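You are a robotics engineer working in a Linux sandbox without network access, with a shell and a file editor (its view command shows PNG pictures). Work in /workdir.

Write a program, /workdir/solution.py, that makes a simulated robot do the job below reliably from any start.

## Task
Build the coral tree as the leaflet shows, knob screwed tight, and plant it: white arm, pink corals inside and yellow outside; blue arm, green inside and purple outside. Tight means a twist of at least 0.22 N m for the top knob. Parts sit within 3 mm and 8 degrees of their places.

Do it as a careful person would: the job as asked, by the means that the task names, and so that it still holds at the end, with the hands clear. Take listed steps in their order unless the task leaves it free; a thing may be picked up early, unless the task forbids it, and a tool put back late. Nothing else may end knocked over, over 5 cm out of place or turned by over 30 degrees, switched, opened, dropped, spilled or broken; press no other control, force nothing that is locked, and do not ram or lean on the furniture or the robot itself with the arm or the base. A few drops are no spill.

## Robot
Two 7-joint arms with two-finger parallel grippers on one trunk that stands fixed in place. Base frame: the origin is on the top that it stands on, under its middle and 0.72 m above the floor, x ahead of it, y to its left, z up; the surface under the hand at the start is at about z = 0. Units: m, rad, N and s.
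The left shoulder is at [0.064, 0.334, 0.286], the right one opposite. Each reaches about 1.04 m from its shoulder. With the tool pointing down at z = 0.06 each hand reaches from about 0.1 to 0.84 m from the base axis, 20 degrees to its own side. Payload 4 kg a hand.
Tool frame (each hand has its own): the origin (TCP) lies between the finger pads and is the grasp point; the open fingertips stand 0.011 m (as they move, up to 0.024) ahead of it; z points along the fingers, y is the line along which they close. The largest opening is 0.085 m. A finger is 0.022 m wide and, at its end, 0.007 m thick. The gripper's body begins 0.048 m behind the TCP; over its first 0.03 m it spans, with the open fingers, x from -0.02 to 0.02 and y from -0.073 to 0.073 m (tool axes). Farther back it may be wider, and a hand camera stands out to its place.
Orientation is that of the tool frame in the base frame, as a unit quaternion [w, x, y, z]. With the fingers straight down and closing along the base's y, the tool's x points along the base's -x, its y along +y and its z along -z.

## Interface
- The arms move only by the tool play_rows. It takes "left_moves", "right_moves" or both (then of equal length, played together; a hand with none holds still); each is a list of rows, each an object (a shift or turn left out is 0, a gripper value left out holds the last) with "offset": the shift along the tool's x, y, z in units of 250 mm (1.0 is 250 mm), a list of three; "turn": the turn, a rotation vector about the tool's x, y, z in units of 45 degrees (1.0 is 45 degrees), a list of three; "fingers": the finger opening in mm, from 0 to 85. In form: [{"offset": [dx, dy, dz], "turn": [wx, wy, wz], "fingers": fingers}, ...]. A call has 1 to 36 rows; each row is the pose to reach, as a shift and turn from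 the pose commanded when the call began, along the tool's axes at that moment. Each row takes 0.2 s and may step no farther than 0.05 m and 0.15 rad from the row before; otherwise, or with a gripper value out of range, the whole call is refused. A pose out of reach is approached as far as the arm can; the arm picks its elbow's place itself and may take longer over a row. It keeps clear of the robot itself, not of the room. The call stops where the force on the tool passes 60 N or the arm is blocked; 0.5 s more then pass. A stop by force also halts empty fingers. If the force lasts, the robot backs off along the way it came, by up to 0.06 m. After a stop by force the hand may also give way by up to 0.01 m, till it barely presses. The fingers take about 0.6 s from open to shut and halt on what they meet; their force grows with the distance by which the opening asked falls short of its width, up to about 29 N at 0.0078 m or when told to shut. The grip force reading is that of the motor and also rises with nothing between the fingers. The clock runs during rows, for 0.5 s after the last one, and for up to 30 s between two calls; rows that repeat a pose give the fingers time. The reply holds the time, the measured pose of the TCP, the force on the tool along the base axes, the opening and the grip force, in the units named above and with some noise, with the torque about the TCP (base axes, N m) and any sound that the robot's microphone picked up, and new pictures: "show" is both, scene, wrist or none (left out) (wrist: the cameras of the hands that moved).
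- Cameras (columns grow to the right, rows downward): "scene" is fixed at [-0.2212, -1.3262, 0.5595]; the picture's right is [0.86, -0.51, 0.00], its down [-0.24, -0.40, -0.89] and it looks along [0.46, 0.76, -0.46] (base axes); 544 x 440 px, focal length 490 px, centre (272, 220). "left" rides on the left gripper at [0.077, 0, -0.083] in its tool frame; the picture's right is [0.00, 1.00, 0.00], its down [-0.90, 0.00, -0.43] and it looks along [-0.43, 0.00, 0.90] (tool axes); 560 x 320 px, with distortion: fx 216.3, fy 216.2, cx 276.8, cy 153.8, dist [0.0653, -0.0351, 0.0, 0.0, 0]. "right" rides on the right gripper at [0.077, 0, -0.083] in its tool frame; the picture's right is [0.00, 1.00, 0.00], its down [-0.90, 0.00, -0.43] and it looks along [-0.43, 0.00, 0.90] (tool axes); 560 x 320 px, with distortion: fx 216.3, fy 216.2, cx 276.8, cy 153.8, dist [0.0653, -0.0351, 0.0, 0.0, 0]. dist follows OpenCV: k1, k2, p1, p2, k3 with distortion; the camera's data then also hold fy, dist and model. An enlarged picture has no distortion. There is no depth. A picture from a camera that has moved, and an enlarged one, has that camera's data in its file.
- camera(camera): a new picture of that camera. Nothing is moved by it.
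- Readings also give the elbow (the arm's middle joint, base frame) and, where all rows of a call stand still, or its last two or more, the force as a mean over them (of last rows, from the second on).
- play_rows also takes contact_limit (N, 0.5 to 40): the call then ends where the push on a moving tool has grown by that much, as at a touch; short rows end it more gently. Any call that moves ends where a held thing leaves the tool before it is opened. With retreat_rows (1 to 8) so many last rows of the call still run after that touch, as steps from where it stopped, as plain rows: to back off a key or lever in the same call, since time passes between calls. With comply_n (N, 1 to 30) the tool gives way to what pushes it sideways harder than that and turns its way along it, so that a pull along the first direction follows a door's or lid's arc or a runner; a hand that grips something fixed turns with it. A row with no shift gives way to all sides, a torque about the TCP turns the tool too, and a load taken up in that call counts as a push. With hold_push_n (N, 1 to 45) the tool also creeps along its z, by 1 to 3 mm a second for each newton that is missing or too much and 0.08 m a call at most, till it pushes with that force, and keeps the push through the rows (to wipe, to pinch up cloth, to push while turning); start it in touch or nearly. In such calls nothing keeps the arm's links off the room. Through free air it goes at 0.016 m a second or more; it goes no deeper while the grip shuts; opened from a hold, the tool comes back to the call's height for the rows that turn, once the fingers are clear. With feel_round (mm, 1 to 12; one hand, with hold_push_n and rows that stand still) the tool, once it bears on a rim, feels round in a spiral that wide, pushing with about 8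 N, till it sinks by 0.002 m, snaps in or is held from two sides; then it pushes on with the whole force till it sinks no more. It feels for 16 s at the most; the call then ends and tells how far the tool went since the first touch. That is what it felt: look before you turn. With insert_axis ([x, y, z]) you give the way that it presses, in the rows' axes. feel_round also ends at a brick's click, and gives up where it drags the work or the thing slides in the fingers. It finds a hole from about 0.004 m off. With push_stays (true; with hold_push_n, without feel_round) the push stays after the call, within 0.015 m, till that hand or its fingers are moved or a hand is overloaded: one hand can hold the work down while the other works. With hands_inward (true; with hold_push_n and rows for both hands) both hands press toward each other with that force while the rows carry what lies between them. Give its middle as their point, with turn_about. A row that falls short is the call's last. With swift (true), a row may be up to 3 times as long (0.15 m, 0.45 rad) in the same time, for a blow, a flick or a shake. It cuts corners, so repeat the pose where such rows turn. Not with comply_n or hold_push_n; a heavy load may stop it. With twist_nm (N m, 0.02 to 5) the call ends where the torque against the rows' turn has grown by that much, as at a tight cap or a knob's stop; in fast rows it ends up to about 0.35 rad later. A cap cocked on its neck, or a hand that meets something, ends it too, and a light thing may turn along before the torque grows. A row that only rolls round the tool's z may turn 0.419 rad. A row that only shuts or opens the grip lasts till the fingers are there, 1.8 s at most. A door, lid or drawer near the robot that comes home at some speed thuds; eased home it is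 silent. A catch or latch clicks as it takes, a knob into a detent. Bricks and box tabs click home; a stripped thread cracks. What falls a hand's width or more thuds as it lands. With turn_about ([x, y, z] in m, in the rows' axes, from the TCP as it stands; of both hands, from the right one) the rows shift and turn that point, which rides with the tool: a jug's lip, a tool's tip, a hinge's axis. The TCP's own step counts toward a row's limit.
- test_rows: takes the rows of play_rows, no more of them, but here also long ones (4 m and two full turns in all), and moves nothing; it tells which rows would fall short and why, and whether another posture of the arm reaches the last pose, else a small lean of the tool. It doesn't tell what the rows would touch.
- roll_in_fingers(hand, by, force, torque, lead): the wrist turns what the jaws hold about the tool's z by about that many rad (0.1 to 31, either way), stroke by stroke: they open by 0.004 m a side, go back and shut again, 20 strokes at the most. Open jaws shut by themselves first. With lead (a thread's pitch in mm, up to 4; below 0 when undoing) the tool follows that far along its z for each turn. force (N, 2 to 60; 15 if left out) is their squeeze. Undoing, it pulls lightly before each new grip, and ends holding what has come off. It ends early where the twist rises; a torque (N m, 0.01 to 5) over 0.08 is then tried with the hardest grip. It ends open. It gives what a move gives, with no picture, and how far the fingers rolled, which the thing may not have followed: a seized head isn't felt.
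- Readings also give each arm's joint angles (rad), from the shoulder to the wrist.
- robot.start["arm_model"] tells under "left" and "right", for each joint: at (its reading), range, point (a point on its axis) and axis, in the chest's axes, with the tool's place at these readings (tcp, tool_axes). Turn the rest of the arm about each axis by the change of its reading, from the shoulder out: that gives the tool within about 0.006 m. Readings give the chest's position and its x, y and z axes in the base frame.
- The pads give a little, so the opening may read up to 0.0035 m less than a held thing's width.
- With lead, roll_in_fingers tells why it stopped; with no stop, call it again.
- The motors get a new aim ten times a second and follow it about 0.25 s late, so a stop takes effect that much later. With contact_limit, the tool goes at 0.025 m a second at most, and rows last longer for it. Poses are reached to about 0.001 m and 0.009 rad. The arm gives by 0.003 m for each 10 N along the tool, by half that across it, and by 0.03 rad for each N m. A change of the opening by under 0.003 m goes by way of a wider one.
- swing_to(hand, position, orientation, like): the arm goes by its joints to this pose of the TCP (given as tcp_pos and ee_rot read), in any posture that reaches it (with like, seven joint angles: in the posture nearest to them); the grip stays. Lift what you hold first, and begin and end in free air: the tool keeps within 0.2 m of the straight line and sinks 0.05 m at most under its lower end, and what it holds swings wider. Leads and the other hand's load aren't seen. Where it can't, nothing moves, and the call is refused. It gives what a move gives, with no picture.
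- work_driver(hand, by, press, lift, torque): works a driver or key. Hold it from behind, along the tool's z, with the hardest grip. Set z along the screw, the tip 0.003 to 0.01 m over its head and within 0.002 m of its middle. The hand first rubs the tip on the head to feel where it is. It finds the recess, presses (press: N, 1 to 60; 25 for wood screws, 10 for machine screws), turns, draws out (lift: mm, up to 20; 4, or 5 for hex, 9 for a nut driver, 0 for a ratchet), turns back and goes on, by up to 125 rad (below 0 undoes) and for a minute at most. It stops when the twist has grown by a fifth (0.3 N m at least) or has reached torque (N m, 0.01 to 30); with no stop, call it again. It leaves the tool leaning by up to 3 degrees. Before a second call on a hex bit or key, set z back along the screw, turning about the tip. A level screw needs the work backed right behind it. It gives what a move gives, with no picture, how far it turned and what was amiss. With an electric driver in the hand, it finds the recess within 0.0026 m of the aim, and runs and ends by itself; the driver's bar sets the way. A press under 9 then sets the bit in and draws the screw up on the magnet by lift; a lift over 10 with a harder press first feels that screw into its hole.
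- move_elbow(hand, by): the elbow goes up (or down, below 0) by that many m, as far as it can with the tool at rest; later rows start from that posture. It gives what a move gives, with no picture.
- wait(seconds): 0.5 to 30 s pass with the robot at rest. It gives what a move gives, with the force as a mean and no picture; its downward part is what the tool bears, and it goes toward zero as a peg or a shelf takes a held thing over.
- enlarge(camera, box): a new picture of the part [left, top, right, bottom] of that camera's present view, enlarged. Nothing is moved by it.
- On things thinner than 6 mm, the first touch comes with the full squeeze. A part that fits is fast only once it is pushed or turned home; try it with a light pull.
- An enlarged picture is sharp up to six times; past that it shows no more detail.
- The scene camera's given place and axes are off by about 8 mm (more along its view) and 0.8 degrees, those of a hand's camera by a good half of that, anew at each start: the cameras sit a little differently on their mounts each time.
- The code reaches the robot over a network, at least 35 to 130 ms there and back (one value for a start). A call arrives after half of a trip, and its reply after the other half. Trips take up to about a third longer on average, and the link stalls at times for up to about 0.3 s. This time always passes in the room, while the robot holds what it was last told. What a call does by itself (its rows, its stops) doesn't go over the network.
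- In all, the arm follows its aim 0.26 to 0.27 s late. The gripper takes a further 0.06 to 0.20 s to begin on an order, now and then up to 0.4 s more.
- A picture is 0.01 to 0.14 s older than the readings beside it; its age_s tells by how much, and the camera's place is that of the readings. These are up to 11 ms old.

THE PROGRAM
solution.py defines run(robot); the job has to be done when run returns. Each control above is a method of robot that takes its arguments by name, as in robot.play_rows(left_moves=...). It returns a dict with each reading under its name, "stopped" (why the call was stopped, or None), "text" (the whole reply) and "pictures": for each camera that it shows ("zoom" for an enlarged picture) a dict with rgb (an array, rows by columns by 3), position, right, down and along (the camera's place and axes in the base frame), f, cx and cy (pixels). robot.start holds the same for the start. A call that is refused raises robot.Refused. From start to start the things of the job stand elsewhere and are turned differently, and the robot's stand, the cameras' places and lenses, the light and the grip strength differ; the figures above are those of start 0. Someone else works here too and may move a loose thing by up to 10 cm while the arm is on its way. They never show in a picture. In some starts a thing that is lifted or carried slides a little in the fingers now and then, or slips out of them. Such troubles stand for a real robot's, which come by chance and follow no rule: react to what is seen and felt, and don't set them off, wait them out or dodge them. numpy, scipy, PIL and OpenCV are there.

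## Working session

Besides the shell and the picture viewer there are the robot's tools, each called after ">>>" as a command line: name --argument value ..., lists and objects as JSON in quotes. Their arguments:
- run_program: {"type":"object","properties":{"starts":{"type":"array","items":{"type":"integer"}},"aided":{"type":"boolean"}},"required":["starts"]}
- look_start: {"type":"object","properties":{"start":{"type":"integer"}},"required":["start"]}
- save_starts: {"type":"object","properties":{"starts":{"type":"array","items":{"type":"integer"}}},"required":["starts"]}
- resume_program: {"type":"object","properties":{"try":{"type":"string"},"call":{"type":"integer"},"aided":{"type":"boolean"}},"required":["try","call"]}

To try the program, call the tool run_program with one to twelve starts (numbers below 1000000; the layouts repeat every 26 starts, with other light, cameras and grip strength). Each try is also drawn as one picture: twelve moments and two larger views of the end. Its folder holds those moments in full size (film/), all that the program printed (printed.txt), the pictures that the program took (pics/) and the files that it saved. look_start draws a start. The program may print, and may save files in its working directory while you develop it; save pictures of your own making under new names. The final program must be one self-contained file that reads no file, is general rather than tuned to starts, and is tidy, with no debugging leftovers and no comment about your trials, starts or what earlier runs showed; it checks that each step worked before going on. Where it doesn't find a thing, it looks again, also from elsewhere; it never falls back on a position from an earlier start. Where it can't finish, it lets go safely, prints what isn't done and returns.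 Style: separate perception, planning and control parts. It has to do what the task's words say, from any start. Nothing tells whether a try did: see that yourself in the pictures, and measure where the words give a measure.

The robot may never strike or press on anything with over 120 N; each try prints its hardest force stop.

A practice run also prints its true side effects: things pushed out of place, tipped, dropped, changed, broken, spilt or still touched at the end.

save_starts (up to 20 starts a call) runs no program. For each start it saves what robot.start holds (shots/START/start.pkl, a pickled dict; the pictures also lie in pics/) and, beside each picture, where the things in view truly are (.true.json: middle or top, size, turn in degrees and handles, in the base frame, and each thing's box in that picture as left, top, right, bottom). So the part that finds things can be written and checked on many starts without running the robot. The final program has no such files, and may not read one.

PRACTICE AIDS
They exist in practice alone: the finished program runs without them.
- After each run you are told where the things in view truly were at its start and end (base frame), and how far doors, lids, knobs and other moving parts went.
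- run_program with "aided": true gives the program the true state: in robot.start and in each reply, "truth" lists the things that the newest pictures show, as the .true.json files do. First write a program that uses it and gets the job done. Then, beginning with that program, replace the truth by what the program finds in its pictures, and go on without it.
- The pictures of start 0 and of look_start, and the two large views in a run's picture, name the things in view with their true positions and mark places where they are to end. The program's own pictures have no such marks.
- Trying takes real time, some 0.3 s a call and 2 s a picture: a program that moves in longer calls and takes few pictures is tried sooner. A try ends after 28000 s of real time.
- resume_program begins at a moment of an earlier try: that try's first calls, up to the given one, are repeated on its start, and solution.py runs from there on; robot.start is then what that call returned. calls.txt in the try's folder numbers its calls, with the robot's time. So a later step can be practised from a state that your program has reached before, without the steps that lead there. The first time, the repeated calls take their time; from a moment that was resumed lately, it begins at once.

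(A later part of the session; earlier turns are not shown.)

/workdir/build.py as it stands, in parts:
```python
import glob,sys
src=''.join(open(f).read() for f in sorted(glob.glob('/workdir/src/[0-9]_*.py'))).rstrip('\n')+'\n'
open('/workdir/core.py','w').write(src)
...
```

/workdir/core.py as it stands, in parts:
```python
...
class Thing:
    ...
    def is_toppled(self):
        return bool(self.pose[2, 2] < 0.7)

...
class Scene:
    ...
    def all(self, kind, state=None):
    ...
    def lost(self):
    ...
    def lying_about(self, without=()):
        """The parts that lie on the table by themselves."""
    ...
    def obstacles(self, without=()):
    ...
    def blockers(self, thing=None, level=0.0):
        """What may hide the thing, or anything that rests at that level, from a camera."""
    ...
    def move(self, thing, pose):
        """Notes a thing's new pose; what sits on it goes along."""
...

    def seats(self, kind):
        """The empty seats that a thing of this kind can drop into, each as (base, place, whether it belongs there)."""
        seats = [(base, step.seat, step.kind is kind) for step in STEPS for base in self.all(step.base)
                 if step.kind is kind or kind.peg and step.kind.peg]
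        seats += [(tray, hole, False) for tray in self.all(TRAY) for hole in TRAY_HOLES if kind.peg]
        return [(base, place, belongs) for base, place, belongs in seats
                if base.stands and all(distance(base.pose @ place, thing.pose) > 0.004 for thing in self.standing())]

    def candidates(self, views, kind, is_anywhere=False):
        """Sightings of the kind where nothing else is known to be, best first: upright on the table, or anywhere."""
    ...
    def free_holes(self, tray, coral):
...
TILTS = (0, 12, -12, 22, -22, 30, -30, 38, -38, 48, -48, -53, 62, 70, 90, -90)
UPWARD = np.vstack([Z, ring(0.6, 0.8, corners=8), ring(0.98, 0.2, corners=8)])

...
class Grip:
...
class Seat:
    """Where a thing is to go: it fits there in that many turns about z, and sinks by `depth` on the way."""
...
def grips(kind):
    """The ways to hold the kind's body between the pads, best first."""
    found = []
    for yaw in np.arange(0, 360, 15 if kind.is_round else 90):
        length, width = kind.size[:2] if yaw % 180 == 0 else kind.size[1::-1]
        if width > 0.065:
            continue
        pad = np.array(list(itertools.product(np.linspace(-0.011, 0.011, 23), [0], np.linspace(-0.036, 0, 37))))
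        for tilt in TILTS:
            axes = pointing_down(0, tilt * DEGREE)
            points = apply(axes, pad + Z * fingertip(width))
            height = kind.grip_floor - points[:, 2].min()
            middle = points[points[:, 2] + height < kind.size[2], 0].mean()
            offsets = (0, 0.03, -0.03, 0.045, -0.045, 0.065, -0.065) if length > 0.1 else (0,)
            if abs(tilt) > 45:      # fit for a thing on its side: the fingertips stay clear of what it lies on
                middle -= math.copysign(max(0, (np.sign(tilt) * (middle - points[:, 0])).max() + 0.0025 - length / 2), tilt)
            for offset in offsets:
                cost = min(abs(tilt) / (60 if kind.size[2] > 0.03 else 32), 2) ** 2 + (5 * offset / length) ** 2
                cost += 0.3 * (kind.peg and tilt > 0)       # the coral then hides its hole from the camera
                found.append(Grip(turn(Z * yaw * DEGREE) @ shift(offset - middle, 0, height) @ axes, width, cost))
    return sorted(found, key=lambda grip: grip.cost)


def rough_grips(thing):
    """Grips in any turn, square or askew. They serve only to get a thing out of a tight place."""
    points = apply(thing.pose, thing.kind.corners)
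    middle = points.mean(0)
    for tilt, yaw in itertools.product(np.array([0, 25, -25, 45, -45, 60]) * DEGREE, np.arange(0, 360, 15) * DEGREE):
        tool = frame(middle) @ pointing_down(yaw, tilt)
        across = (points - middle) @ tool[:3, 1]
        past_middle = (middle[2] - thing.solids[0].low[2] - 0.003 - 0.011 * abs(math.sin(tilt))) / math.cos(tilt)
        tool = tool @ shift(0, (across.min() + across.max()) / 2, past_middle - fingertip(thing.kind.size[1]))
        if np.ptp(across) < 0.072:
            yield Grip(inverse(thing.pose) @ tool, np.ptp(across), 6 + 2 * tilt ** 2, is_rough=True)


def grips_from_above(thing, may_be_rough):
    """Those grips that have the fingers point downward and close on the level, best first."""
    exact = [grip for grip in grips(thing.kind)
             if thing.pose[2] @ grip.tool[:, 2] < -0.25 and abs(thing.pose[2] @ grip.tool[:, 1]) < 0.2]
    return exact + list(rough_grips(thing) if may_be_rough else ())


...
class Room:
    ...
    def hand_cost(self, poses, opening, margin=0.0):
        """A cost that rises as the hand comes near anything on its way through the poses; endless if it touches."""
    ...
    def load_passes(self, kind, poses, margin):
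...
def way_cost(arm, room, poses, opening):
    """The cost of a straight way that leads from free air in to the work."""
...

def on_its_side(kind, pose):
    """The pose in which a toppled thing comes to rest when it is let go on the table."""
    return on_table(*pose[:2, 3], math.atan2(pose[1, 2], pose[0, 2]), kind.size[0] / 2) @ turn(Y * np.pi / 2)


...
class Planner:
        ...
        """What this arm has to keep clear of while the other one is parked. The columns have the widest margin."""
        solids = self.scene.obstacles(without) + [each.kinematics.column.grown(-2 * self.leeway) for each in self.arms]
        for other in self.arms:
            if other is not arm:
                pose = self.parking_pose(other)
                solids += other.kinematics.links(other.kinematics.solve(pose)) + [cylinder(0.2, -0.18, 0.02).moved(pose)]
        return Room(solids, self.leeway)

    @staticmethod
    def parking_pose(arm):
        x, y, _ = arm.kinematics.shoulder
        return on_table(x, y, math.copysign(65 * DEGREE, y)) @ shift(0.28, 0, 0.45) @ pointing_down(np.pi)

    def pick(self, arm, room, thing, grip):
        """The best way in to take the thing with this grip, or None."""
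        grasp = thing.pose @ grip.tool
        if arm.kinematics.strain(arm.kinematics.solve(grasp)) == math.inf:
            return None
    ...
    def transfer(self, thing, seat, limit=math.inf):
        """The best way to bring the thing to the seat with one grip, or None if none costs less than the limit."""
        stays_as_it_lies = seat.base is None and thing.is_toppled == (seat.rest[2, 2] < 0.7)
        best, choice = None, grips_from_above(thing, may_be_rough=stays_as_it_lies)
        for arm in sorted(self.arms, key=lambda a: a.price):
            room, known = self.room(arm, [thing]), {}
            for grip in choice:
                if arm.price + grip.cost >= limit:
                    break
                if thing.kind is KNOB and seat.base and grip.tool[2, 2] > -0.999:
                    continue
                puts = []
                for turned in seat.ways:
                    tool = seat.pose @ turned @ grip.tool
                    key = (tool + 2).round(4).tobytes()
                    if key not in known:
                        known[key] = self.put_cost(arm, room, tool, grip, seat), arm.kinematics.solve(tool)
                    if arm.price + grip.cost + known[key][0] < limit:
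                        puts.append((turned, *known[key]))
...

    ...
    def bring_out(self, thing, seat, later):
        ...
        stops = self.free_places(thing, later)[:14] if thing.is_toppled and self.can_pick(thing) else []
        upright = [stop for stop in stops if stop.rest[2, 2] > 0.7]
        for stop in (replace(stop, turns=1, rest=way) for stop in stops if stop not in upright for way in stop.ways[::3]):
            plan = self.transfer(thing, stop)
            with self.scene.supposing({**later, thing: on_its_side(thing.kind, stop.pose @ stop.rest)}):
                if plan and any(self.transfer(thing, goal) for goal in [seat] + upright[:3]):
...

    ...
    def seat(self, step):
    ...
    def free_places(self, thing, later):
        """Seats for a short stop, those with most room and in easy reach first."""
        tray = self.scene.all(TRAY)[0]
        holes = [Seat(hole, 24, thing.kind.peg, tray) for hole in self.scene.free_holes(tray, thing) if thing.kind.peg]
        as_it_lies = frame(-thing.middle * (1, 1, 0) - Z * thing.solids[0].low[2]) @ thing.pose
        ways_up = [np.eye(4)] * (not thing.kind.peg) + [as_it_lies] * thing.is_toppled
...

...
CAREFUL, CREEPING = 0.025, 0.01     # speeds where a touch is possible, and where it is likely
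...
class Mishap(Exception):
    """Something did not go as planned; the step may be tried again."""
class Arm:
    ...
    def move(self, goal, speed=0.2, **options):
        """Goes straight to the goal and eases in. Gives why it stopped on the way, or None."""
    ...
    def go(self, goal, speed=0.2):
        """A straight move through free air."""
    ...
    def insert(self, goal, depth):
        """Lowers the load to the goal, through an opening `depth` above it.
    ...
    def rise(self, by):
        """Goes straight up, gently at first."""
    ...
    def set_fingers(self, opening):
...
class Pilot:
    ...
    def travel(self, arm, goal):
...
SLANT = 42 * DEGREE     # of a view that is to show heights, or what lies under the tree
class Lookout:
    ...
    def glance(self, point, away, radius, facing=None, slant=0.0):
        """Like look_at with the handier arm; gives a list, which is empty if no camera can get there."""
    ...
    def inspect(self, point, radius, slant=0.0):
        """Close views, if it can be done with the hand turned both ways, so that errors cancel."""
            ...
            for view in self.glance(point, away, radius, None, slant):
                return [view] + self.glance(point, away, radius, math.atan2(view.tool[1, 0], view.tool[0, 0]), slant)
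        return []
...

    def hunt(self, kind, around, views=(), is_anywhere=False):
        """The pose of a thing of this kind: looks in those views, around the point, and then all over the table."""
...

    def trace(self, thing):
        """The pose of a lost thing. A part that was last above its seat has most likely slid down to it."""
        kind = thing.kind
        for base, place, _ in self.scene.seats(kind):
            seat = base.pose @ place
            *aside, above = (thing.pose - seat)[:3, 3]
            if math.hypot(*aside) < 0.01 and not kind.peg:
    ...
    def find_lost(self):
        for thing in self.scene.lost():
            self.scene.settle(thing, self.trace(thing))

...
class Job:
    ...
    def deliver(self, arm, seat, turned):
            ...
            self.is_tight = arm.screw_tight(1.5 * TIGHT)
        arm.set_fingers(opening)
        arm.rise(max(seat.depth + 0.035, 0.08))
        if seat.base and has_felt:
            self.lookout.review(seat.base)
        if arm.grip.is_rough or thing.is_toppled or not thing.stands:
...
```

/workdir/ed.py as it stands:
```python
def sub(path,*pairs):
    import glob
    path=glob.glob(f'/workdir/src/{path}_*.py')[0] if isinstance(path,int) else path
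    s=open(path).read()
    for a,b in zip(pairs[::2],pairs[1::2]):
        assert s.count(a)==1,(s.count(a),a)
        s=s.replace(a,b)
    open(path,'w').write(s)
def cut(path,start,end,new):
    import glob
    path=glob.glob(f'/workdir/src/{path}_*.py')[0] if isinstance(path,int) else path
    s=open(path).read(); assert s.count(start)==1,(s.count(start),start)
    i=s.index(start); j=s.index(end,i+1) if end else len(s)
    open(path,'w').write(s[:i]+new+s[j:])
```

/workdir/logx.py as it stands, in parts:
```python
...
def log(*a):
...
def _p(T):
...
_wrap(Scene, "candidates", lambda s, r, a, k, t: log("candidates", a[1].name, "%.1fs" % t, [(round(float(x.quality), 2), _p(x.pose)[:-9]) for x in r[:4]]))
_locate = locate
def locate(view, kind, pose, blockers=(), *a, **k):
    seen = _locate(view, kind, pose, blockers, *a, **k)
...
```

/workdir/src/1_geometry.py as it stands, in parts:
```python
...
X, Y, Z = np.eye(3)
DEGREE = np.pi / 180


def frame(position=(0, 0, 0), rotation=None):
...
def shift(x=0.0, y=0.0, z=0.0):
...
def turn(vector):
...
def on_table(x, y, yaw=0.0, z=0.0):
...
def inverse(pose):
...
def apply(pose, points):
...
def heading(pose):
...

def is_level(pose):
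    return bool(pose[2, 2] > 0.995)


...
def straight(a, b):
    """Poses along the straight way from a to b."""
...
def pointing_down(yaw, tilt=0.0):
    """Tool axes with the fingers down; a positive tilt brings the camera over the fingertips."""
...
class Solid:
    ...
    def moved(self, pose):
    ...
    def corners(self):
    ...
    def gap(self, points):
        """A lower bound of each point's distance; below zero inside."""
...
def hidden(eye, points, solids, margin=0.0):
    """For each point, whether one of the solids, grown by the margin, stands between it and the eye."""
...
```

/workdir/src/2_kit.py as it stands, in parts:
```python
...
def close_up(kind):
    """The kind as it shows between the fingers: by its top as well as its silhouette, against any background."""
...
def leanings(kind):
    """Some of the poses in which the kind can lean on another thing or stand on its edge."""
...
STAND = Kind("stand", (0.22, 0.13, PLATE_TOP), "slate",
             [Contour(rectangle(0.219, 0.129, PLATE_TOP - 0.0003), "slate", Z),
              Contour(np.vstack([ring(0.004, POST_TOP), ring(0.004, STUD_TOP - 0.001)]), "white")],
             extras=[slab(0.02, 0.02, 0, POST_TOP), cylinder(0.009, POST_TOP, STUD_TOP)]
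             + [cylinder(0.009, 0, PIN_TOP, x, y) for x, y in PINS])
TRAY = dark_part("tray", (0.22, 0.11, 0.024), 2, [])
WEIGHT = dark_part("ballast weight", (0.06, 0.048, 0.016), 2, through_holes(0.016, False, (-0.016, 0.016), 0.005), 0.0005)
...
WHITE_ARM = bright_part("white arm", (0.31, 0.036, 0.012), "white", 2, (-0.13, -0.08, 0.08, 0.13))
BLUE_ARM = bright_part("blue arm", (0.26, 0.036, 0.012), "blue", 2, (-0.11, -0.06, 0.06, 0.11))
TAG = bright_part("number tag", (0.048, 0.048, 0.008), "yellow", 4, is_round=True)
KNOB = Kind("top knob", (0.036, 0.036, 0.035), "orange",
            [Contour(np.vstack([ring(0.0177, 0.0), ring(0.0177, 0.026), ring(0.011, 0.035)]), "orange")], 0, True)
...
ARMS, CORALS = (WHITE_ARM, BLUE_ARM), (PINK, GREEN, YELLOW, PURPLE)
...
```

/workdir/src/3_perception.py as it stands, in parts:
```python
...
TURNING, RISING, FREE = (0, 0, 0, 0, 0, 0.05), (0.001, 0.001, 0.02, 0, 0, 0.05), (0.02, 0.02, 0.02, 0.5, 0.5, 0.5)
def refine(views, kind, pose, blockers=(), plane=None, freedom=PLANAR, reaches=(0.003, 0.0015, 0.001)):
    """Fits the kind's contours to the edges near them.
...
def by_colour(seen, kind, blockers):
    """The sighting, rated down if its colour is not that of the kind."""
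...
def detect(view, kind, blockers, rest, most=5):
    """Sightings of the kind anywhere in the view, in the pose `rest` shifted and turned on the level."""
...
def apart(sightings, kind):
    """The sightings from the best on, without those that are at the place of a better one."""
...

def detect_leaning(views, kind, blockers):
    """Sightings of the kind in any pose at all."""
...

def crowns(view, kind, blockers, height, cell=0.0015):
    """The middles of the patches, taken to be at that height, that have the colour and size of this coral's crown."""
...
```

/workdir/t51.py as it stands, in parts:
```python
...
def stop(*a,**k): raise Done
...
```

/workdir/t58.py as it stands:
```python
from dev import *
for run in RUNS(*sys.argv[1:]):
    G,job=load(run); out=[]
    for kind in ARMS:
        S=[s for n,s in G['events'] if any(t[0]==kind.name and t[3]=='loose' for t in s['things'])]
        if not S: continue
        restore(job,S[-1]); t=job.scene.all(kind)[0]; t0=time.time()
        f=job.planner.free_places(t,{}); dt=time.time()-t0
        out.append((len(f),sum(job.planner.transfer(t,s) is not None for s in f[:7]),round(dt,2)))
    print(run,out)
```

```bash
cd /workdir && cat > tmp/e.py <<'EOF'
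import sys; sys.path.insert(0,'/workdir')
from ed import *
sub(1,'''def is_level(pose):
    return bool(pose[2, 2] > 0.995)
''','''def slope(pose):
    """The angle of the pose's z axis from the vertical."""
    return math.acos(np.clip(pose[2, 2], -1, 1))
''','''DEGREE = np.pi / 180
''','''DEGREE = np.pi / 180
LEVEL = 6 * DEGREE      # a smaller slope counts as none
''')
cut(3,'def detect_leaning','def crowns','''def detect_leaning(views, kind, blockers, guesses=()):
    """Sightings of the kind in any pose at all, best first."""
    whole, sightings = close_up(kind), []
    found = [seen.pose for view in views for rest in leanings(kind) for seen in detect(view, kind, blockers, rest, most=3)]
    for pose in (*guesses, *found):
        seen = refine(views, whole, pose, blockers, None, FREE, (0.008, 0.004, 0.002, 0.001))
        if kind.solids[0].moved(seen.pose).low[2] > -0.004:
            quality = by_colour(seen, whole, blockers).quality * min(1.0, seen.in_sight / 0.7)
            sightings.append(replace(seen, quality=quality))
    return apart(sightings, kind)


''')
sub(4,'''        return bool(self.pose[2, 2] < 0.7)''','''        return slope(self.pose) > LEVEL''',
'''    def seats(self, kind):''','''    def touches(self, kind, pose):
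        """Whether a thing of this kind, at that pose, is so near another one that it may lean on it."""
        body = kind.solids[0].moved(pose)
        spheres = body.spheres()
        return any((solid.gap(spheres[:, :3]) - spheres[:, 3]).min() < 0.003 for solid in self.blockers(level=body.low[2]))

    def covers(self, point):
        """Whether a part that lies about hides the point from above."""
        return hidden(point + Z, point[None], [thing.solids[0] for thing in self.lying_about()], 0.01)[0]

    def seats(self, kind):''')
sub(5,'''            offsets = (0, 0.03, -0.03, 0.045, -0.045, 0.065, -0.065) if length > 0.1 else (0,)
''','',
'''            for offset in offsets:''','''            for offset in OFFSETS if kind in ARMS else (0,):''',
'''UPWARD =''','''OFFSETS = (0, 0.03, -0.03, 0.045, -0.045, 0.065, -0.065)        # of a grip from the middle of a long part
UPWARD =''',
'''    middle = points.mean(0)
    for tilt, yaw in itertools.product(np.array([0, 25, -25, 45, -45, 60]) * DEGREE, np.arange(0, 360, 15) * DEGREE):
        tool = frame(middle) @ pointing_down(yaw, tilt)
        across = (points - middle) @ tool[:3, 1]
        past_middle = (middle[2] - thing.solids[0].low[2] - 0.003 - 0.011 * abs(math.sin(tilt))) / math.cos(tilt)
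''','''    tilts, yaws = np.array([0, 25, -25, 45, -45, 60]) * DEGREE, heading(thing.pose) + np.arange(0, 360, 15) * DEGREE
    found = []
    for tilt, yaw, offset in itertools.product(tilts, yaws, OFFSETS if thing.kind in ARMS else (0,)):
        middle = points.mean(0) + offset * thing.pose[:3, 0]
        tool = frame(middle) @ pointing_down(yaw, tilt)
        across = (points - middle) @ tool[:3, 1]
        past_middle = (min(middle[2] - thing.solids[0].low[2], 0.025) - 0.003 - 0.011 * abs(math.sin(tilt))) / math.cos(tilt)
''',
'''            yield Grip(inverse(thing.pose) @ tool, np.ptp(across), 6 + 2 * tilt ** 2, is_rough=True)
''','''            found.append(Grip(inverse(thing.pose) @ tool, np.ptp(across), 6 + 2 * tilt ** 2 + 10 * abs(offset), True))
    return sorted(found, key=lambda grip: grip.cost)
''',
'''    return exact + list(rough_grips(thing) if may_be_rough else ())''','''    return exact + (rough_grips(thing) if may_be_rough else [])''',
'''def on_its_side(kind, pose):
    """The pose in which a toppled thing comes to rest when it is let go on the table."""
''','''def at_rest(kind, pose):
    """The pose in which a toppled thing is left on the table: an arm is tipped flat, the others lie on their side."""
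    if kind in ARMS:
        return on_table(*pose[:2, 3], heading(pose))
''',
'''thing: on_its_side(thing.kind''','''thing: at_rest(thing.kind''',
'''(seat.rest[2, 2] < 0.7)''','''(slope(seat.rest) > LEVEL)''',
'''if stop.rest[2, 2] > 0.7]''','''if slope(stop.rest) < LEVEL]''')
cut(5,'''        as_it_lies = frame(''','''    @staticmethod
    def passage_cost''','''        as_it_lies = turn(-Z * heading(thing.pose)) @ frame(-thing.middle * (1, 1, 0) - Z * thing.solids[0].low[2]) @ thing.pose
        ways_up = [np.eye(4)] * (not kind.peg) + [as_it_lies] * thing.is_toppled
        half, yaws, turns = (kind.radius - 0.02, np.arange(0, 180, 15) * DEGREE, 2) if kind in ARMS else (0.0, [0.0], 24)
        ys = np.arange(self.scene.span[0] + 0.06, self.scene.span[1] - 0.1, 0.02)
        places = np.array([on_table(*place) for place in itertools.product(np.arange(0.1, 0.5, 0.02), ys, yaws)])
        middles = places[:, :3, 3]
        spines = np.array([middles + by * places[:, :3, 0] for by in np.unique(np.linspace(-half, half, 13))])
        solids = self.scene.obstacles([thing])[1:] + self.scene.fixtures
        solids += [solid for other in later for solid in Thing(other.kind, later[other]).solids]
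        room = np.min([solid.gap(spines + Z * max(solid.low[2], 0)).min(0) for solid in solids], axis=0) + half - kind.radius
        out = np.min([np.linalg.norm((middles - arm.kinematics.shoulder)[:, :2], axis=1) for arm in self.arms], axis=0)
        merit = np.minimum(room, 0.05) + 0.5 * np.minimum(out, 0.3) - 0.03 * np.linalg.norm(middles - thing.middle, axis=1)
        chosen = []
        for k in np.argsort(-merit):
            if room[k] > 0.012 and all(np.linalg.norm(middles[k] - middles[other]) > 0.06 for other in chosen):
                chosen.append(k)
        return holes + [Seat(places[k], turns, rest=rest) for k in chosen for rest in ways_up]

''')
sub(5,'''        tray = self.scene.all(TRAY)[0]
        holes = [Seat(hole, 24, thing.kind.peg, tray) for hole in self.scene.free_holes(tray, thing) if thing.kind.peg]''',
'''        tray, kind = self.scene.all(TRAY)[0], thing.kind
        holes = [Seat(hole, 24, kind.peg, tray) for hole in self.scene.free_holes(tray, thing) if kind.peg]''')
sub(7,'''math.atan2(view.tool[1, 0], view.tool[0, 0])''','''heading(view.tool)''')
cut(7,'''    def hunt(self''','''    def trace''','''    def sweep(self, around):
        """Wide views, one after the other, from around the point outward over the table and under the tree."""
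        ys = np.arange(-0.5, 0.6, 0.25) + self.scene.all(STAND)[0].middle[1]
        places = [(np.array([x, y, 0]), facing, 0.0) for y in ys for x, facing in ((0.12, 0), (0.38, np.pi))]
        places += [(around * (1, 1, 0), None, 0.0)] + [(around * (1, 1, 0), facing, SLANT) for facing in (1.5, -1.5)]
        places += [(apply(thing.pose, x * X) * (1, 1, 0), None, SLANT)
                   for kind in ARMS for thing in self.scene.all(kind, "fitted") for x in (-0.12, 0.12)]
        for point, *how in sorted(places, key=lambda place: np.linalg.norm(place[0] - around) + 0.2 * place[2]):
            yield self.glance(point, 0.45, 0.24, *how)

    def hunt(self, kind, around, views=(), is_anywhere=False):
        """The pose of a thing of this kind: looks in those views, around the point, and then all over the table."""
        scene, may_lean = self.scene, is_anywhere and kind not in (STAND, TRAY) + CORALS
        tried, wide = [], []
        for views in itertools.chain([views], self.sweep(around)):
            wide += views
            for seen in scene.candidates(views, kind, is_anywhere)[:2]:
                middle = apply(seen.pose, kind.middle)
                if seen.quality > 0.3 and all(np.linalg.norm(middle - other) > 0.02 for other in tried):
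                    tried.append(middle)
                    close = self.inspect(middle + Z * kind.corners[:, 2].max() / 2, kind.radius + 0.05)
                    for again in scene.candidates(close, kind, is_anywhere)[:1]:
                        if again.quality > (0.42 if seen.quality > 0.55 else 0.55):
                            leaning = may_lean and scene.touches(kind, again.pose) and self.study(kind, again.pose)
                            is_off = leaning and abs(math.sin(slope(leaning.pose) - slope(again.pose))) > LEVEL
                            return leaning.pose if is_off else again.pose
        hints = [seen for view in wide if may_lean for seen in detect_leaning([view], kind, scene.blockers())]
        for hint in apart(hints, kind)[:4]:
            leaning = self.study(kind, hint.pose)
            if leaning:
                return leaning.pose
        raise Mishap(f"the {kind.name} is not to be found")

    def study(self, kind, pose):
        """A sighting from all sides of a part that may lean on something at about this pose, or None."""
        views = [view for slant in (0.0, SLANT) for view in self.inspect(apply(pose, kind.middle), kind.radius + 0.05, slant)]
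        return next((seen for seen in detect_leaning(views, kind, self.scene.blockers(), [pose] * bool(views))
                     if seen.quality > 0.55), None)

''')
sub(7,'''        kind = thing.kind
        for base, place, _ in self.scene.seats(kind):''','''        kind = thing.kind
        if self.scene.covers(thing.middle):
            return thing.pose
        for base, place, _ in self.scene.seats(kind):''',
'''        for thing in self.scene.lost():
            self.scene.settle''','''        for thing in sorted(self.scene.lost(), key=lambda thing: -thing.middle[2]):     # what fell may cover others
            self.scene.settle''',
'''        arm.set_fingers(opening)
        arm.rise(max''','''        arm.set_fingers(opening)
        if thing.kind in ARMS and thing.is_toppled:
            arm.move(arm.pose @ shift(0, 0.03, -0.035), CAREFUL, contact_limit=5)      # tips it off its edge
        arm.rise(max''')
EOF
python tmp/e.py && python build.py logx.py && python t58.py 031 032 029
```

```text
029_start214 [(15, 7, 0.21), (26, 6, 0.22)]
029_start216 [(13, 6, 0.16), (21, 7, 0.16)]
029_start217 [(15, 7, 0.17), (30, 7, 0.19)]
029_start218 [(26, 7, 0.16), (36, 7, 0.2)]
029_start220 [(20, 7, 0.16), (31, 7, 0.19)]
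029_start221 [(27, 7, 0.17), (32, 7, 0.16)]
029_start222 [(26, 7, 0.14), (37, 7, 0.18)]
029_start224 [(21, 7, 0.12), (36, 7, 0.15)]
029_start227 [(26, 7, 0.12), (30, 7, 0.15)]
029_start228 [(27, 7, 0.13), (40, 7, 0.18)]
029_start229 [(20, 7, 0.13), (34, 7, 0.15)]
029_start231 [(18, 7, 0.13), (21, 7, 0.13)]
031_start232 [(22, 7, 0.12), (31, 7, 0.15)]
031_start233 [(26, 7, 0.14), (39, 7, 0.17)]
031_start234 [(25, 7, 0.12), (31, 7, 0.14)]
031_start236 [(17, 7, 0.11), (25, 7, 0.13)]
031_start238 [(17, 7, 0.12), (29, 7, 0.15)]
031_start241 [(20, 7, 0.12), (28, 7, 0.13)]
032_start259 [(26, 7, 0.13), (35, 7, 0.17)]
032_start260 [(25, 7, 0.12), (31, 7, 0.14)]
032_start267 [(26, 7, 0.12), (32, 7, 0.13)]
032_start268 [(14, 7, 0.12), (22, 7, 0.13)]
032_start273 [(28, 7, 0.13), (31, 7, 0.16)]
032_start274 [(23, 7, 0.13), (33, 7, 0.16)]
032_start276 [(19, 7, 0.12), (33, 7, 0.14)]
032_start278 [(23, 7, 0.12), (30, 7, 0.14)]
```

```bash
cd /workdir && (python mock.py $(seq 0 12) > tmp/o1.txt 2>&1 &) ; python mock.py $(seq 13 25) > tmp/o2.txt 2>&1; sleep 15; cat tmp/o1.txt tmp/o2.txt | python -c "
import sys,re
for l in sys.stdin:
    print(l.split(' bal')[0][:24], re.findall(r'\w+\*RELAY|FAIL.*',l), re.findall(r'(?:whi|blu)\S* \S+ \S+ \S+ \S+',l))"
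```

```text
0 cpu 29 sim 580 ['bal*RELAY', 'top*RELAY'] ['whi:r t-22 o50 g11 c1.4', 'blu:r t-12 o-33 g11 c1.0']
1 cpu 12 sim 512 ['bal*RELAY'] ['whi:r t-22 o-50 g11 c1.6', 'blu:r t12 o33 g11 c0.9']
2 cpu 23 sim 507 ['bal*RELAY', 'top*RELAY'] ['whi:r t-22 o-50 g11 c1.5', 'blu:r t-12 o33 g11 c1.0']
3 cpu 9 sim 522 [] ['whi:r t-22 o50 g11 c1.4', 'blu:r t-12 o33 g11 c2.0']
4 cpu 19 sim 527 ['bal*RELAY', 'sho*RELAY'] ['whi:r t-22 o50 g11 c1.3', 'blu:r t-12 o33 g11 c1.0']
5 cpu 32 sim 520 ['top*RELAY'] ['whi:r t-22 o-50 g11 c1.4', 'blu:r t-12 o-33 g11 c1.0']
6 cpu 14 sim 528 ['bal*RELAY'] ['whi:r t-12 o68 g11 c3.0', 'blu:r t-12 o33 g11 c1.0']
7 cpu 19 sim 543 ['bal*RELAY', 'lon*RELAY'] ['whi:r t-22 o-35 g11 c1.5', 'blu:r t-12 o-33 g11 c1.0']
8 cpu 38 sim 671 ['lon*RELAY', 'sho*RELAY', 'top*RELAY', 'lon*RELAY', 'pur*RELAY'] ['whi:r t-22 o50 g11 c1.5', 'blu:r t-12 o33 g11 c1.2']
9 cpu 28 sim 571 ['bal*RELAY', 'pin*RELAY'] ['whi:r t-22 o50 g11 c1.4', 'blu:r t12 o-33 g11 c1.1']
10 cpu 8 sim 506 [] ['whi:r t-22 o35 g11 c2.4', 'blu:r t-12 o33 g11 c0.9']
11 cpu 24 sim 591 ['bal*RELAY', 'lon*RELAY', 'lon*RELAY'] ['whi:r t-22 o50 g11 c2.9', 'blu:r t-12 o-33 g11 c1.2']
12 cpu 20 sim 569 ['bal*RELAY', 'bal*RELAY'] ['whi:r t-22 o-35 g11 c1.8', 'blu:r t-12 o33 g11 c1.1']
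13 cpu 31 sim 603 ['bal*RELAY', 'top*RELAY'] ['whi:r t-22 o-50 g11 c1.4', 'blu:r t-12 o-33 g11 c1.0']
14 cpu 23 sim 524 ['sho*RELAY'] ['whi:r t-22 o-35 g11 c2.4', 'blu:r t-12 o-33 g11 c1.0']
15 cpu 16 sim 506 ['top*RELAY'] ['whi:r t-22 o50 g11 c1.6', 'blu:r t-12 o-33 g11 c1.1']
16 cpu 74 sim 566 ['bal*RELAY', 'bal*RELAY', 'top*RELAY'] ['whi:r t-22 o50 g11 c1.6', 'blu:r t-12 o-33 g11 c0.9']
17 cpu 10 sim 480 [] ['whi:r t-22 o-35 g11 c1.6', 'blu:r t-12 o-33 g11 c1.0']
18 cpu 23 sim 554 ['bal*RELAY'] ['whi:r t-22 o-50 g11 c1.5', 'blu:r t-12 o-33 g11 c1.1']
19 cpu 29 sim 514 ['top*RELAY', 'lon*RELAY'] ['whi:r t-22 o50 g11 c1.4', 'blu:r t-12 o-33 g11 c1.1']
20 cpu 10 sim 487 ['bal*RELAY'] ['whi:r t-22 o35 g11 c1.4', 'blu:r t-12 o33 g11 c0.9']
21 cpu 26 sim 553 ['bal*RELAY', 'lon*RELAY'] ['whi:r t-22 o50 g11 c1.3', 'blu:r t-12 o-33 g11 c1.1']
22 cpu 27 sim 570 ['bal*RELAY', 'top*RELAY'] ['whi:r t-22 o-35 g11 c1.7', 'blu:r t12 o-33 g11 c1.1']
23 cpu 31 sim 607 ['bal*RELAY', 'top*RELAY', 'pin*RELAY'] ['whi:r t-22 o50 g11 c1.5', 'blu:r t-12 o33 g11 c1.0']
24 cpu 31 sim 516 ['bal*RELAY', 'top*RELAY'] ['whi:r t-22 o50 g11 c1.4', 'blu:r t-12 o-33 g11 c1.0']
25 cpu 27 sim 539 ['bal*RELAY', 'top*RELAY'] ['whi:r t-22 o50 g11 c1.5', 'blu:r t-12 o33 g11 c0.9']
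```

```bash
cd /workdir && cat > dropl.py <<'EOF'
_f2 = Job.fetch; _DONE = set(); _RNG = []
def _fetch2(j, p):
    if p.thing.kind is KNOB and p.seat.base: raise RuntimeError("enough")
    _f2(j, p)
    t, arm, sc = p.thing, p.arm, j.scene
    if not _RNG: _RNG.append(np.random.default_rng(int(_tm.time())))
    rng = _RNG[0]
    if t.kind in _DONE or t.kind not in (WEIGHT, WHITE_ARM, BLUE_ARM, TAG): return
    _DONE.add(t.kind)
    room = j.planner.room(arm)
    for _ in range(3000):
        o = rng.choice([x for x in sc.lying_about() if x.kind not in (TAG,)] + sc.all(STAND) * 2)
        body = o.solids[0]; a = rng.uniform(0, 6.28); d = np.array([math.cos(a), math.sin(a), 0])
        r = next(r for r in np.arange(0, .3, .001) if body.gap(o.middle + r * d) > 0)
        edge = o.middle + r * d
        if t.kind in ARMS and rng.uniform() < .5:
            c, yaw = edge + d * rng.uniform(.02, .08), a + rng.uniform(-.2, .2) + np.pi * rng.integers(2)
        elif t.kind in ARMS:
            c, yaw = edge + d * rng.uniform(.003, .010), a + np.pi / 2 + np.pi * rng.integers(2)
        else:
            c, yaw = edge + d * rng.uniform(.003, .014), rng.uniform(0, 6.28)
        pose = on_table(*c[:2], yaw, body.high[2] + rng.uniform(.012, .03)); tool = pose @ inverse(arm.in_hand)
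        way = straight(shift(z=.08) @ tool, tool)
        if way_cost(arm, room, way, arm.opening + .02) < 2 and room.hand_cost([tool], 0) < 9 and room.load_passes(t.kind, [w @ arm.in_hand for w in way], .005): break
    else:
        return
    j.pilot.travel(arm, way[0]); arm.go(tool)
    log('!! FORCED', t.kind.name, 'on', o.kind.name, _p(pose))
    arm.set_fingers(arm.opening + .02); arm.go(way[0])
    arm.set_fingers(0.0)
Job.fetch = _fetch2
EOF
python - <<'EOF'
import sys; sys.path.insert(0,'/workdir')
from ed import *
sub('/workdir/logx.py','''_locate = locate
''','''_dl = detect_leaning
def detect_leaning(views, kind, *a):
    t = _tm.time(); r = _dl(views, kind, *a)
    log("candidates leaning", kind.name, [v.number for v in views], "%.1fs" % (_tm.time() - t), [(round(float(x.quality), 2), _p(x.pose @ frame(kind.middle))) for x in r[:2]])
    return r
_locate = locate
''')
EOF
python build.py logx.py dropl.py
```

```text
(no output)
```

>>> run_program --starts '[1,3,10,17]' --aided true

```text
start 1: the program ran to its end; ended at 1541 s after 654 calls; force stops 0; side effects: none; picture: runs/033_start1/film.png
truly, at the start (base frame, m): ballast weight middle [0.215, -0.334, 0.008], turned -106.0 degrees; ballast weight middle [0.414, -0.389, 0.008], turned -94.0 degrees; long collar middle [0.109, -0.686, 0.025], turned -103.0 degrees; white arm middle [0.368, -0.911, 0.006], turned 14.0 degrees; long collar middle [0.244, -0.737, 0.025], turned -85.0 degrees; blue arm middle [0.231, -0.799, 0.006], turned 3.0 degrees; short collar middle [0.247, -0.668, 0.013], turned -103.0 degrees; number tag middle [0.409, -0.709, 0.004], turned -63.0 degrees; pink coral middle [0.274, -0.232, 0.033], turned -83.0 degrees; pink coral middle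 [0.374, -0.163, 0.033], turned -33.0 degrees; yellow coral middle [0.428, -0.156, 0.041], turned -83.0 degrees; yellow coral middle [0.328, -0.225, 0.041], turned -33.0 degrees; green coral middle [0.267, -0.176, 0.029], turned -83.0 degrees; green coral middle [0.381, -0.218, 0.029], turned -33.0 degrees; purple coral middle [0.321, -0.17, 0.037], turned -83.0 degrees; purple coral middle [0.435, -0.212, 0.037], turned -33.0 degrees
truly, at the end (base frame, m): ballast weight middle [0.289, -0.593, 0.02], turned 90.0 degrees; ballast weight middle [0.289, -0.449, 0.02], turned -90.0 degrees; long collar middle [0.29, -0.52, 0.099], turned -90.0 degrees; white arm middle [0.29, -0.52, 0.068], turned 90.0 degrees; long collar middle [0.289, -0.52, 0.037], turned 90.0 degrees; blue arm middle [0.29, -0.52, 0.13], turned 0.0 degrees; short collar middle [0.29, -0.52, 0.148], turned 0.0 degrees; number tag middle [0.289, -0.52, 0.165], turned -180.0 degrees; pink coral middle [0.274, -0.232, 0.033], turned -83.0 degrees; pink coral middle [0.374, -0.163, 0.033], turned -33.0 degrees; yellow coral middle [0.428, -0.156, 0.041], turned -83.0 degrees; yellow coral middle [0.328, -0.225, 0.041], turned -33.0 degrees; green coral middle [0.267, -0.176, 0.029], turned -83.0 degrees; green coral middle [0.381, -0.218, 0.029], turned -33.0 degrees; purple coral middle [0.321, -0.17, 0.037], turned -83.0 degrees; purple coral middle [0.435, -0.212, 0.037], turned -33.0 degrees
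Trying again, as the ballast weight has slipped out of the fingers.
Trying again, as the white arm has slipped out of the fingers.
Trying again, as the white arm is not where it was.
Trying again, as the white arm is not where it was.
Trying again, as the blue arm has slipped out of the fingers.
Trying again, as the number tag is not between the fingers.
Trying again, as the number tag has slipped out of the fingers.
Giving up, as enough.
Not done: top knob, pink coral, pink coral, yellow coral, yellow coral, green coral, green coral, purple coral, purple coral, tightening the knob.
sim 1541 s, real 1436 s, 653 calls, 117 pictures

start 3: the program ran to its end; ended at 906 s after 362 calls; force stops 0; side effects: none; picture: runs/033_start3/film.png
truly, at the start (base frame, m): ballast weight middle [0.108, 0.061, 0.008], turned -117.0 degrees; ballast weight middle [0.415, 0.061, 0.008], turned -117.0 degrees; long collar middle [0.146, -0.329, 0.025], turned -69.0 degrees; white arm middle [0.312, -0.529, 0.006], turned 11.0 degrees; long collar middle [0.131, -0.197, 0.025], turned -87.0 degrees; blue arm middle [0.321, -0.422, 0.006], turned 0.0 degrees; short collar middle [0.341, -0.318, 0.013], turned -67.0 degrees; number tag middle [0.403, -0.213, 0.004], turned -81.0 degrees; pink coral middle [0.287, 0.199, 0.033], turned -103.0 degrees; pink coral middle [0.405, 0.229, 0.033], turned -53.0 degrees; yellow coral middle [0.457, 0.216, 0.041], turned -103.0 degrees; yellow coral middle [0.339, 0.186, 0.041], turned -53.0 degrees; green coral middle [0.299, 0.254, 0.029], turned -103.0 degrees; green coral middle [0.392, 0.174, 0.029], turned -53.0 degrees; purple coral middle [0.352, 0.241, 0.037], turned -103.0 degrees; purple coral middle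 [0.445, 0.162, 0.037], turned -53.0 degrees
truly, at the end (base frame, m): ballast weight middle [0.291, -0.048, 0.02], turned -89.0 degrees; ballast weight middle [0.29, -0.192, 0.02], turned 90.0 degrees; long collar middle [0.29, -0.12, 0.037], turned -90.0 degrees; white arm middle [0.327, -0.393, 0.016], turned -7.0 degrees; long collar middle [0.131, -0.197, 0.025], turned -87.0 degrees; blue arm middle [0.321, -0.422, 0.006], turned 0.0 degrees; short collar middle [0.341, -0.318, 0.013], turned -67.0 degrees; number tag middle [0.403, -0.213, 0.004], turned -81.0 degrees; pink coral middle [0.287, 0.199, 0.033], turned -103.0 degrees; pink coral middle [0.405, 0.229, 0.033], turned -53.0 degrees; yellow coral middle [0.457, 0.216, 0.041], turned -103.0 degrees; yellow coral middle [0.339, 0.186, 0.041], turned -53.0 degrees; green coral middle [0.299, 0.254, 0.029], turned -103.0 degrees; green coral middle [0.392, 0.174, 0.029], turned -53.0 degrees; purple coral middle [0.352, 0.241, 0.037], turned -103.0 degrees; purple coral middle [0.445, 0.162, 0.037], turned -53.0 degrees
Trying again, as the ballast weight has slipped out of the fingers.
Trying again, as the white arm has slipped out of the fingers.
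Trying again, as no hand can bring the white arm to its place.
Trying again, as no hand can bring the white arm to its place.
Trying again, as no hand can bring the white arm to its place.
Trying again, as no hand can bring the white arm to its place.
Giving up, as no hand can bring the white arm to its place.
Not done: white arm, long collar, blue arm, short collar, number tag, top knob, pink coral, pink coral, yellow coral, yellow coral, green coral, green coral, purple coral, purple coral, tightening the knob.
sim 906 s, real 792 s, 362 calls, 70 pictures

start 10: the program ran to its end; ended at 1846 s after 676 calls; force stops 0; side effects: none; picture: runs/033_start10/film.png
truly, at the start (base frame, m): ballast weight middle [0.118, -0.049, 0.008], turned -62.0 degrees; ballast weight middle [0.43, 0.064, 0.008], turned -80.0 degrees; long collar middle [0.206, -0.26, 0.025], turned -73.0 degrees; white arm middle [0.365, -0.548, 0.006], turned 11.0 degrees; long collar middle [0.239, -0.352, 0.025], turned -99.0 degrees; blue arm middle [0.279, -0.463, 0.006], turned 0.0 degrees; short collar middle [0.445, -0.298, 0.013], turned -120.0 degrees; number tag middle [0.422, -0.375, 0.004], turned -77.0 degrees; pink coral middle [0.3, 0.168, 0.033], turned -92.0 degrees; pink coral middle [0.409, 0.221, 0.033], turned -42.0 degrees; yellow coral middle [0.463, 0.219, 0.041], turned -92.0 degrees; yellow coral middle [0.354, 0.166, 0.041], turned -42.0 degrees; green coral middle [0.301, 0.224, 0.029], turned -92.0 degrees; green coral middle [0.408, 0.165, 0.029], turned -42.0 degrees; purple coral middle [0.355, 0.222, 0.037], turned -92.0 degrees; purple coral middle [0.462, 0.163, 0.037], turned -42.0 degrees
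truly, at the end (base frame, m): ballast weight middle [0.341, -0.098, 0.02], turned 90.0 degrees; ballast weight middle [0.34, -0.242, 0.02], turned 90.0 degrees; long collar middle [0.34, -0.17, 0.037], turned -90.0 degrees; white arm middle [0.34, -0.17, 0.068], turned -90.0 degrees; long collar middle [0.34, -0.17, 0.099], turned -90.0 degrees; blue arm middle [0.341, -0.17, 0.13], turned -180.0 degrees; short collar middle [0.34, -0.17, 0.148], turned -90.0 degrees; number tag middle [0.238, 0.006, 0.023], turned 167.0 degrees; pink coral middle [0.3, 0.168, 0.033], turned -92.0 degrees; pink coral middle [0.409, 0.221, 0.033], turned -42.0 degrees; yellow coral middle [0.463, 0.219, 0.041], turned -92.0 degrees; yellow coral middle [0.354, 0.166, 0.041], turned -42.0 degrees; green coral middle [0.301, 0.224, 0.029], turned -92.0 degrees; green coral middle [0.408, 0.165, 0.029], turned -42.0 degrees; purple coral middle [0.355, 0.222, 0.037], turned -92.0 degrees; purple coral middle [0.462, 0.163, 0.037], turned -42.0 degrees
Trying again, as the ballast weight has slipped out of the fingers.
Trying again, as the ballast weight has slipped out of the fingers.
Trying again, as the white arm has slipped out of the fingers.
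Trying again, as the white arm is not where it was.
Trying again, as the white arm is not where it was.
Trying again, as the blue arm has slipped out of the fingers.
Trying again, as the number tag has slipped out of the fingers.
Trying again, as the number tag is not where it was.
Trying again, as the number tag is not where it was.
Trying again, as the number tag is not where it was.
Trying again, as the number tag is not where it was.
Giving up, as the number tag is not where it was.
Not done: number tag, top knob, pink coral, pink coral, yellow coral, yellow coral, green coral, green coral, purple coral, purple coral, tightening the knob.
sim 1846 s, real 1855 s, 676 calls, 135 pictures

start 17: the program ran to its end; ended at 842 s after 325 calls; force stops 0; side effects: none; picture: runs/033_start17/film.png
truly, at the start (base frame, m): ballast weight middle [0.206, -0.301, 0.008], turned -110.0 degrees; ballast weight middle [0.388, -0.292, 0.008], turned -122.0 degrees; long collar middle [0.051, -0.606, 0.025], turned -63.0 degrees; white arm middle [0.372, -0.923, 0.006], turned 3.0 degrees; long collar middle [0.125, -0.718, 0.025], turned -75.0 degrees; blue arm middle [0.23, -0.82, 0.006], turned -9.0 degrees; short collar middle [0.398, -0.661, 0.013], turned -112.0 degrees; number tag middle [0.392, -0.725, 0.004], turned -85.0 degrees; pink coral middle [0.223, -0.193, 0.033], turned -83.0 degrees; pink coral middle [0.323, -0.124, 0.033], turned -33.0 degrees; yellow coral middle [0.376, -0.117, 0.041], turned -83.0 degrees; yellow coral middle [0.276, -0.187, 0.041], turned -33.0 degrees; green coral middle [0.215, -0.138, 0.029], turned -83.0 degrees; green coral middle [0.33, -0.179, 0.029], turned -33.0 degrees; purple coral middle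 [0.269, -0.131, 0.037], turned -83.0 degrees; purple coral middle [0.384, -0.173, 0.037], turned -33.0 degrees
truly, at the end (base frame, m): ballast weight middle [0.29, -0.448, 0.02], turned -90.0 degrees; ballast weight middle [0.29, -0.592, 0.02], turned 90.0 degrees; long collar middle [0.051, -0.606, 0.025], turned -63.0 degrees; white arm middle [0.22, -0.431, 0.018], turned -142.0 degrees; long collar middle [0.29, -0.52, 0.037], turned -90.0 degrees; blue arm middle [0.23, -0.82, 0.006], turned -9.0 degrees; short collar middle [0.398, -0.661, 0.013], turned -112.0 degrees; number tag middle [0.392, -0.725, 0.004], turned -85.0 degrees; pink coral middle [0.223, -0.193, 0.033], turned -83.0 degrees; pink coral middle [0.323, -0.124, 0.033], turned -33.0 degrees; yellow coral middle [0.376, -0.117, 0.041], turned -83.0 degrees; yellow coral middle [0.276, -0.187, 0.041], turned -33.0 degrees; green coral middle [0.215, -0.138, 0.029], turned -83.0 degrees; green coral middle [0.33, -0.179, 0.029], turned -33.0 degrees; purple coral middle [0.269, -0.131, 0.037], turned -83.0 degrees; purple coral middle [0.384, -0.173, 0.037], turned -33.0 degrees
Trying again, as the ballast weight has slipped out of the fingers.
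Trying again, as the white arm has slipped out of the fingers.
Trying again, as the white arm is not where it was.
Trying again, as the white arm is not where it was.
Trying again, as the white arm is not where it was.
Trying again, as the white arm is not where it was.
Giving up, as the white arm is not where it was.
Not done: white arm, long collar, blue arm, short collar, number tag, top knob, pink coral, pink coral, yellow coral, yellow coral, green coral, green coral, purple coral, purple coral, tightening the knob.
sim 842 s, real 730 s, 325 calls, 60 pictures
```

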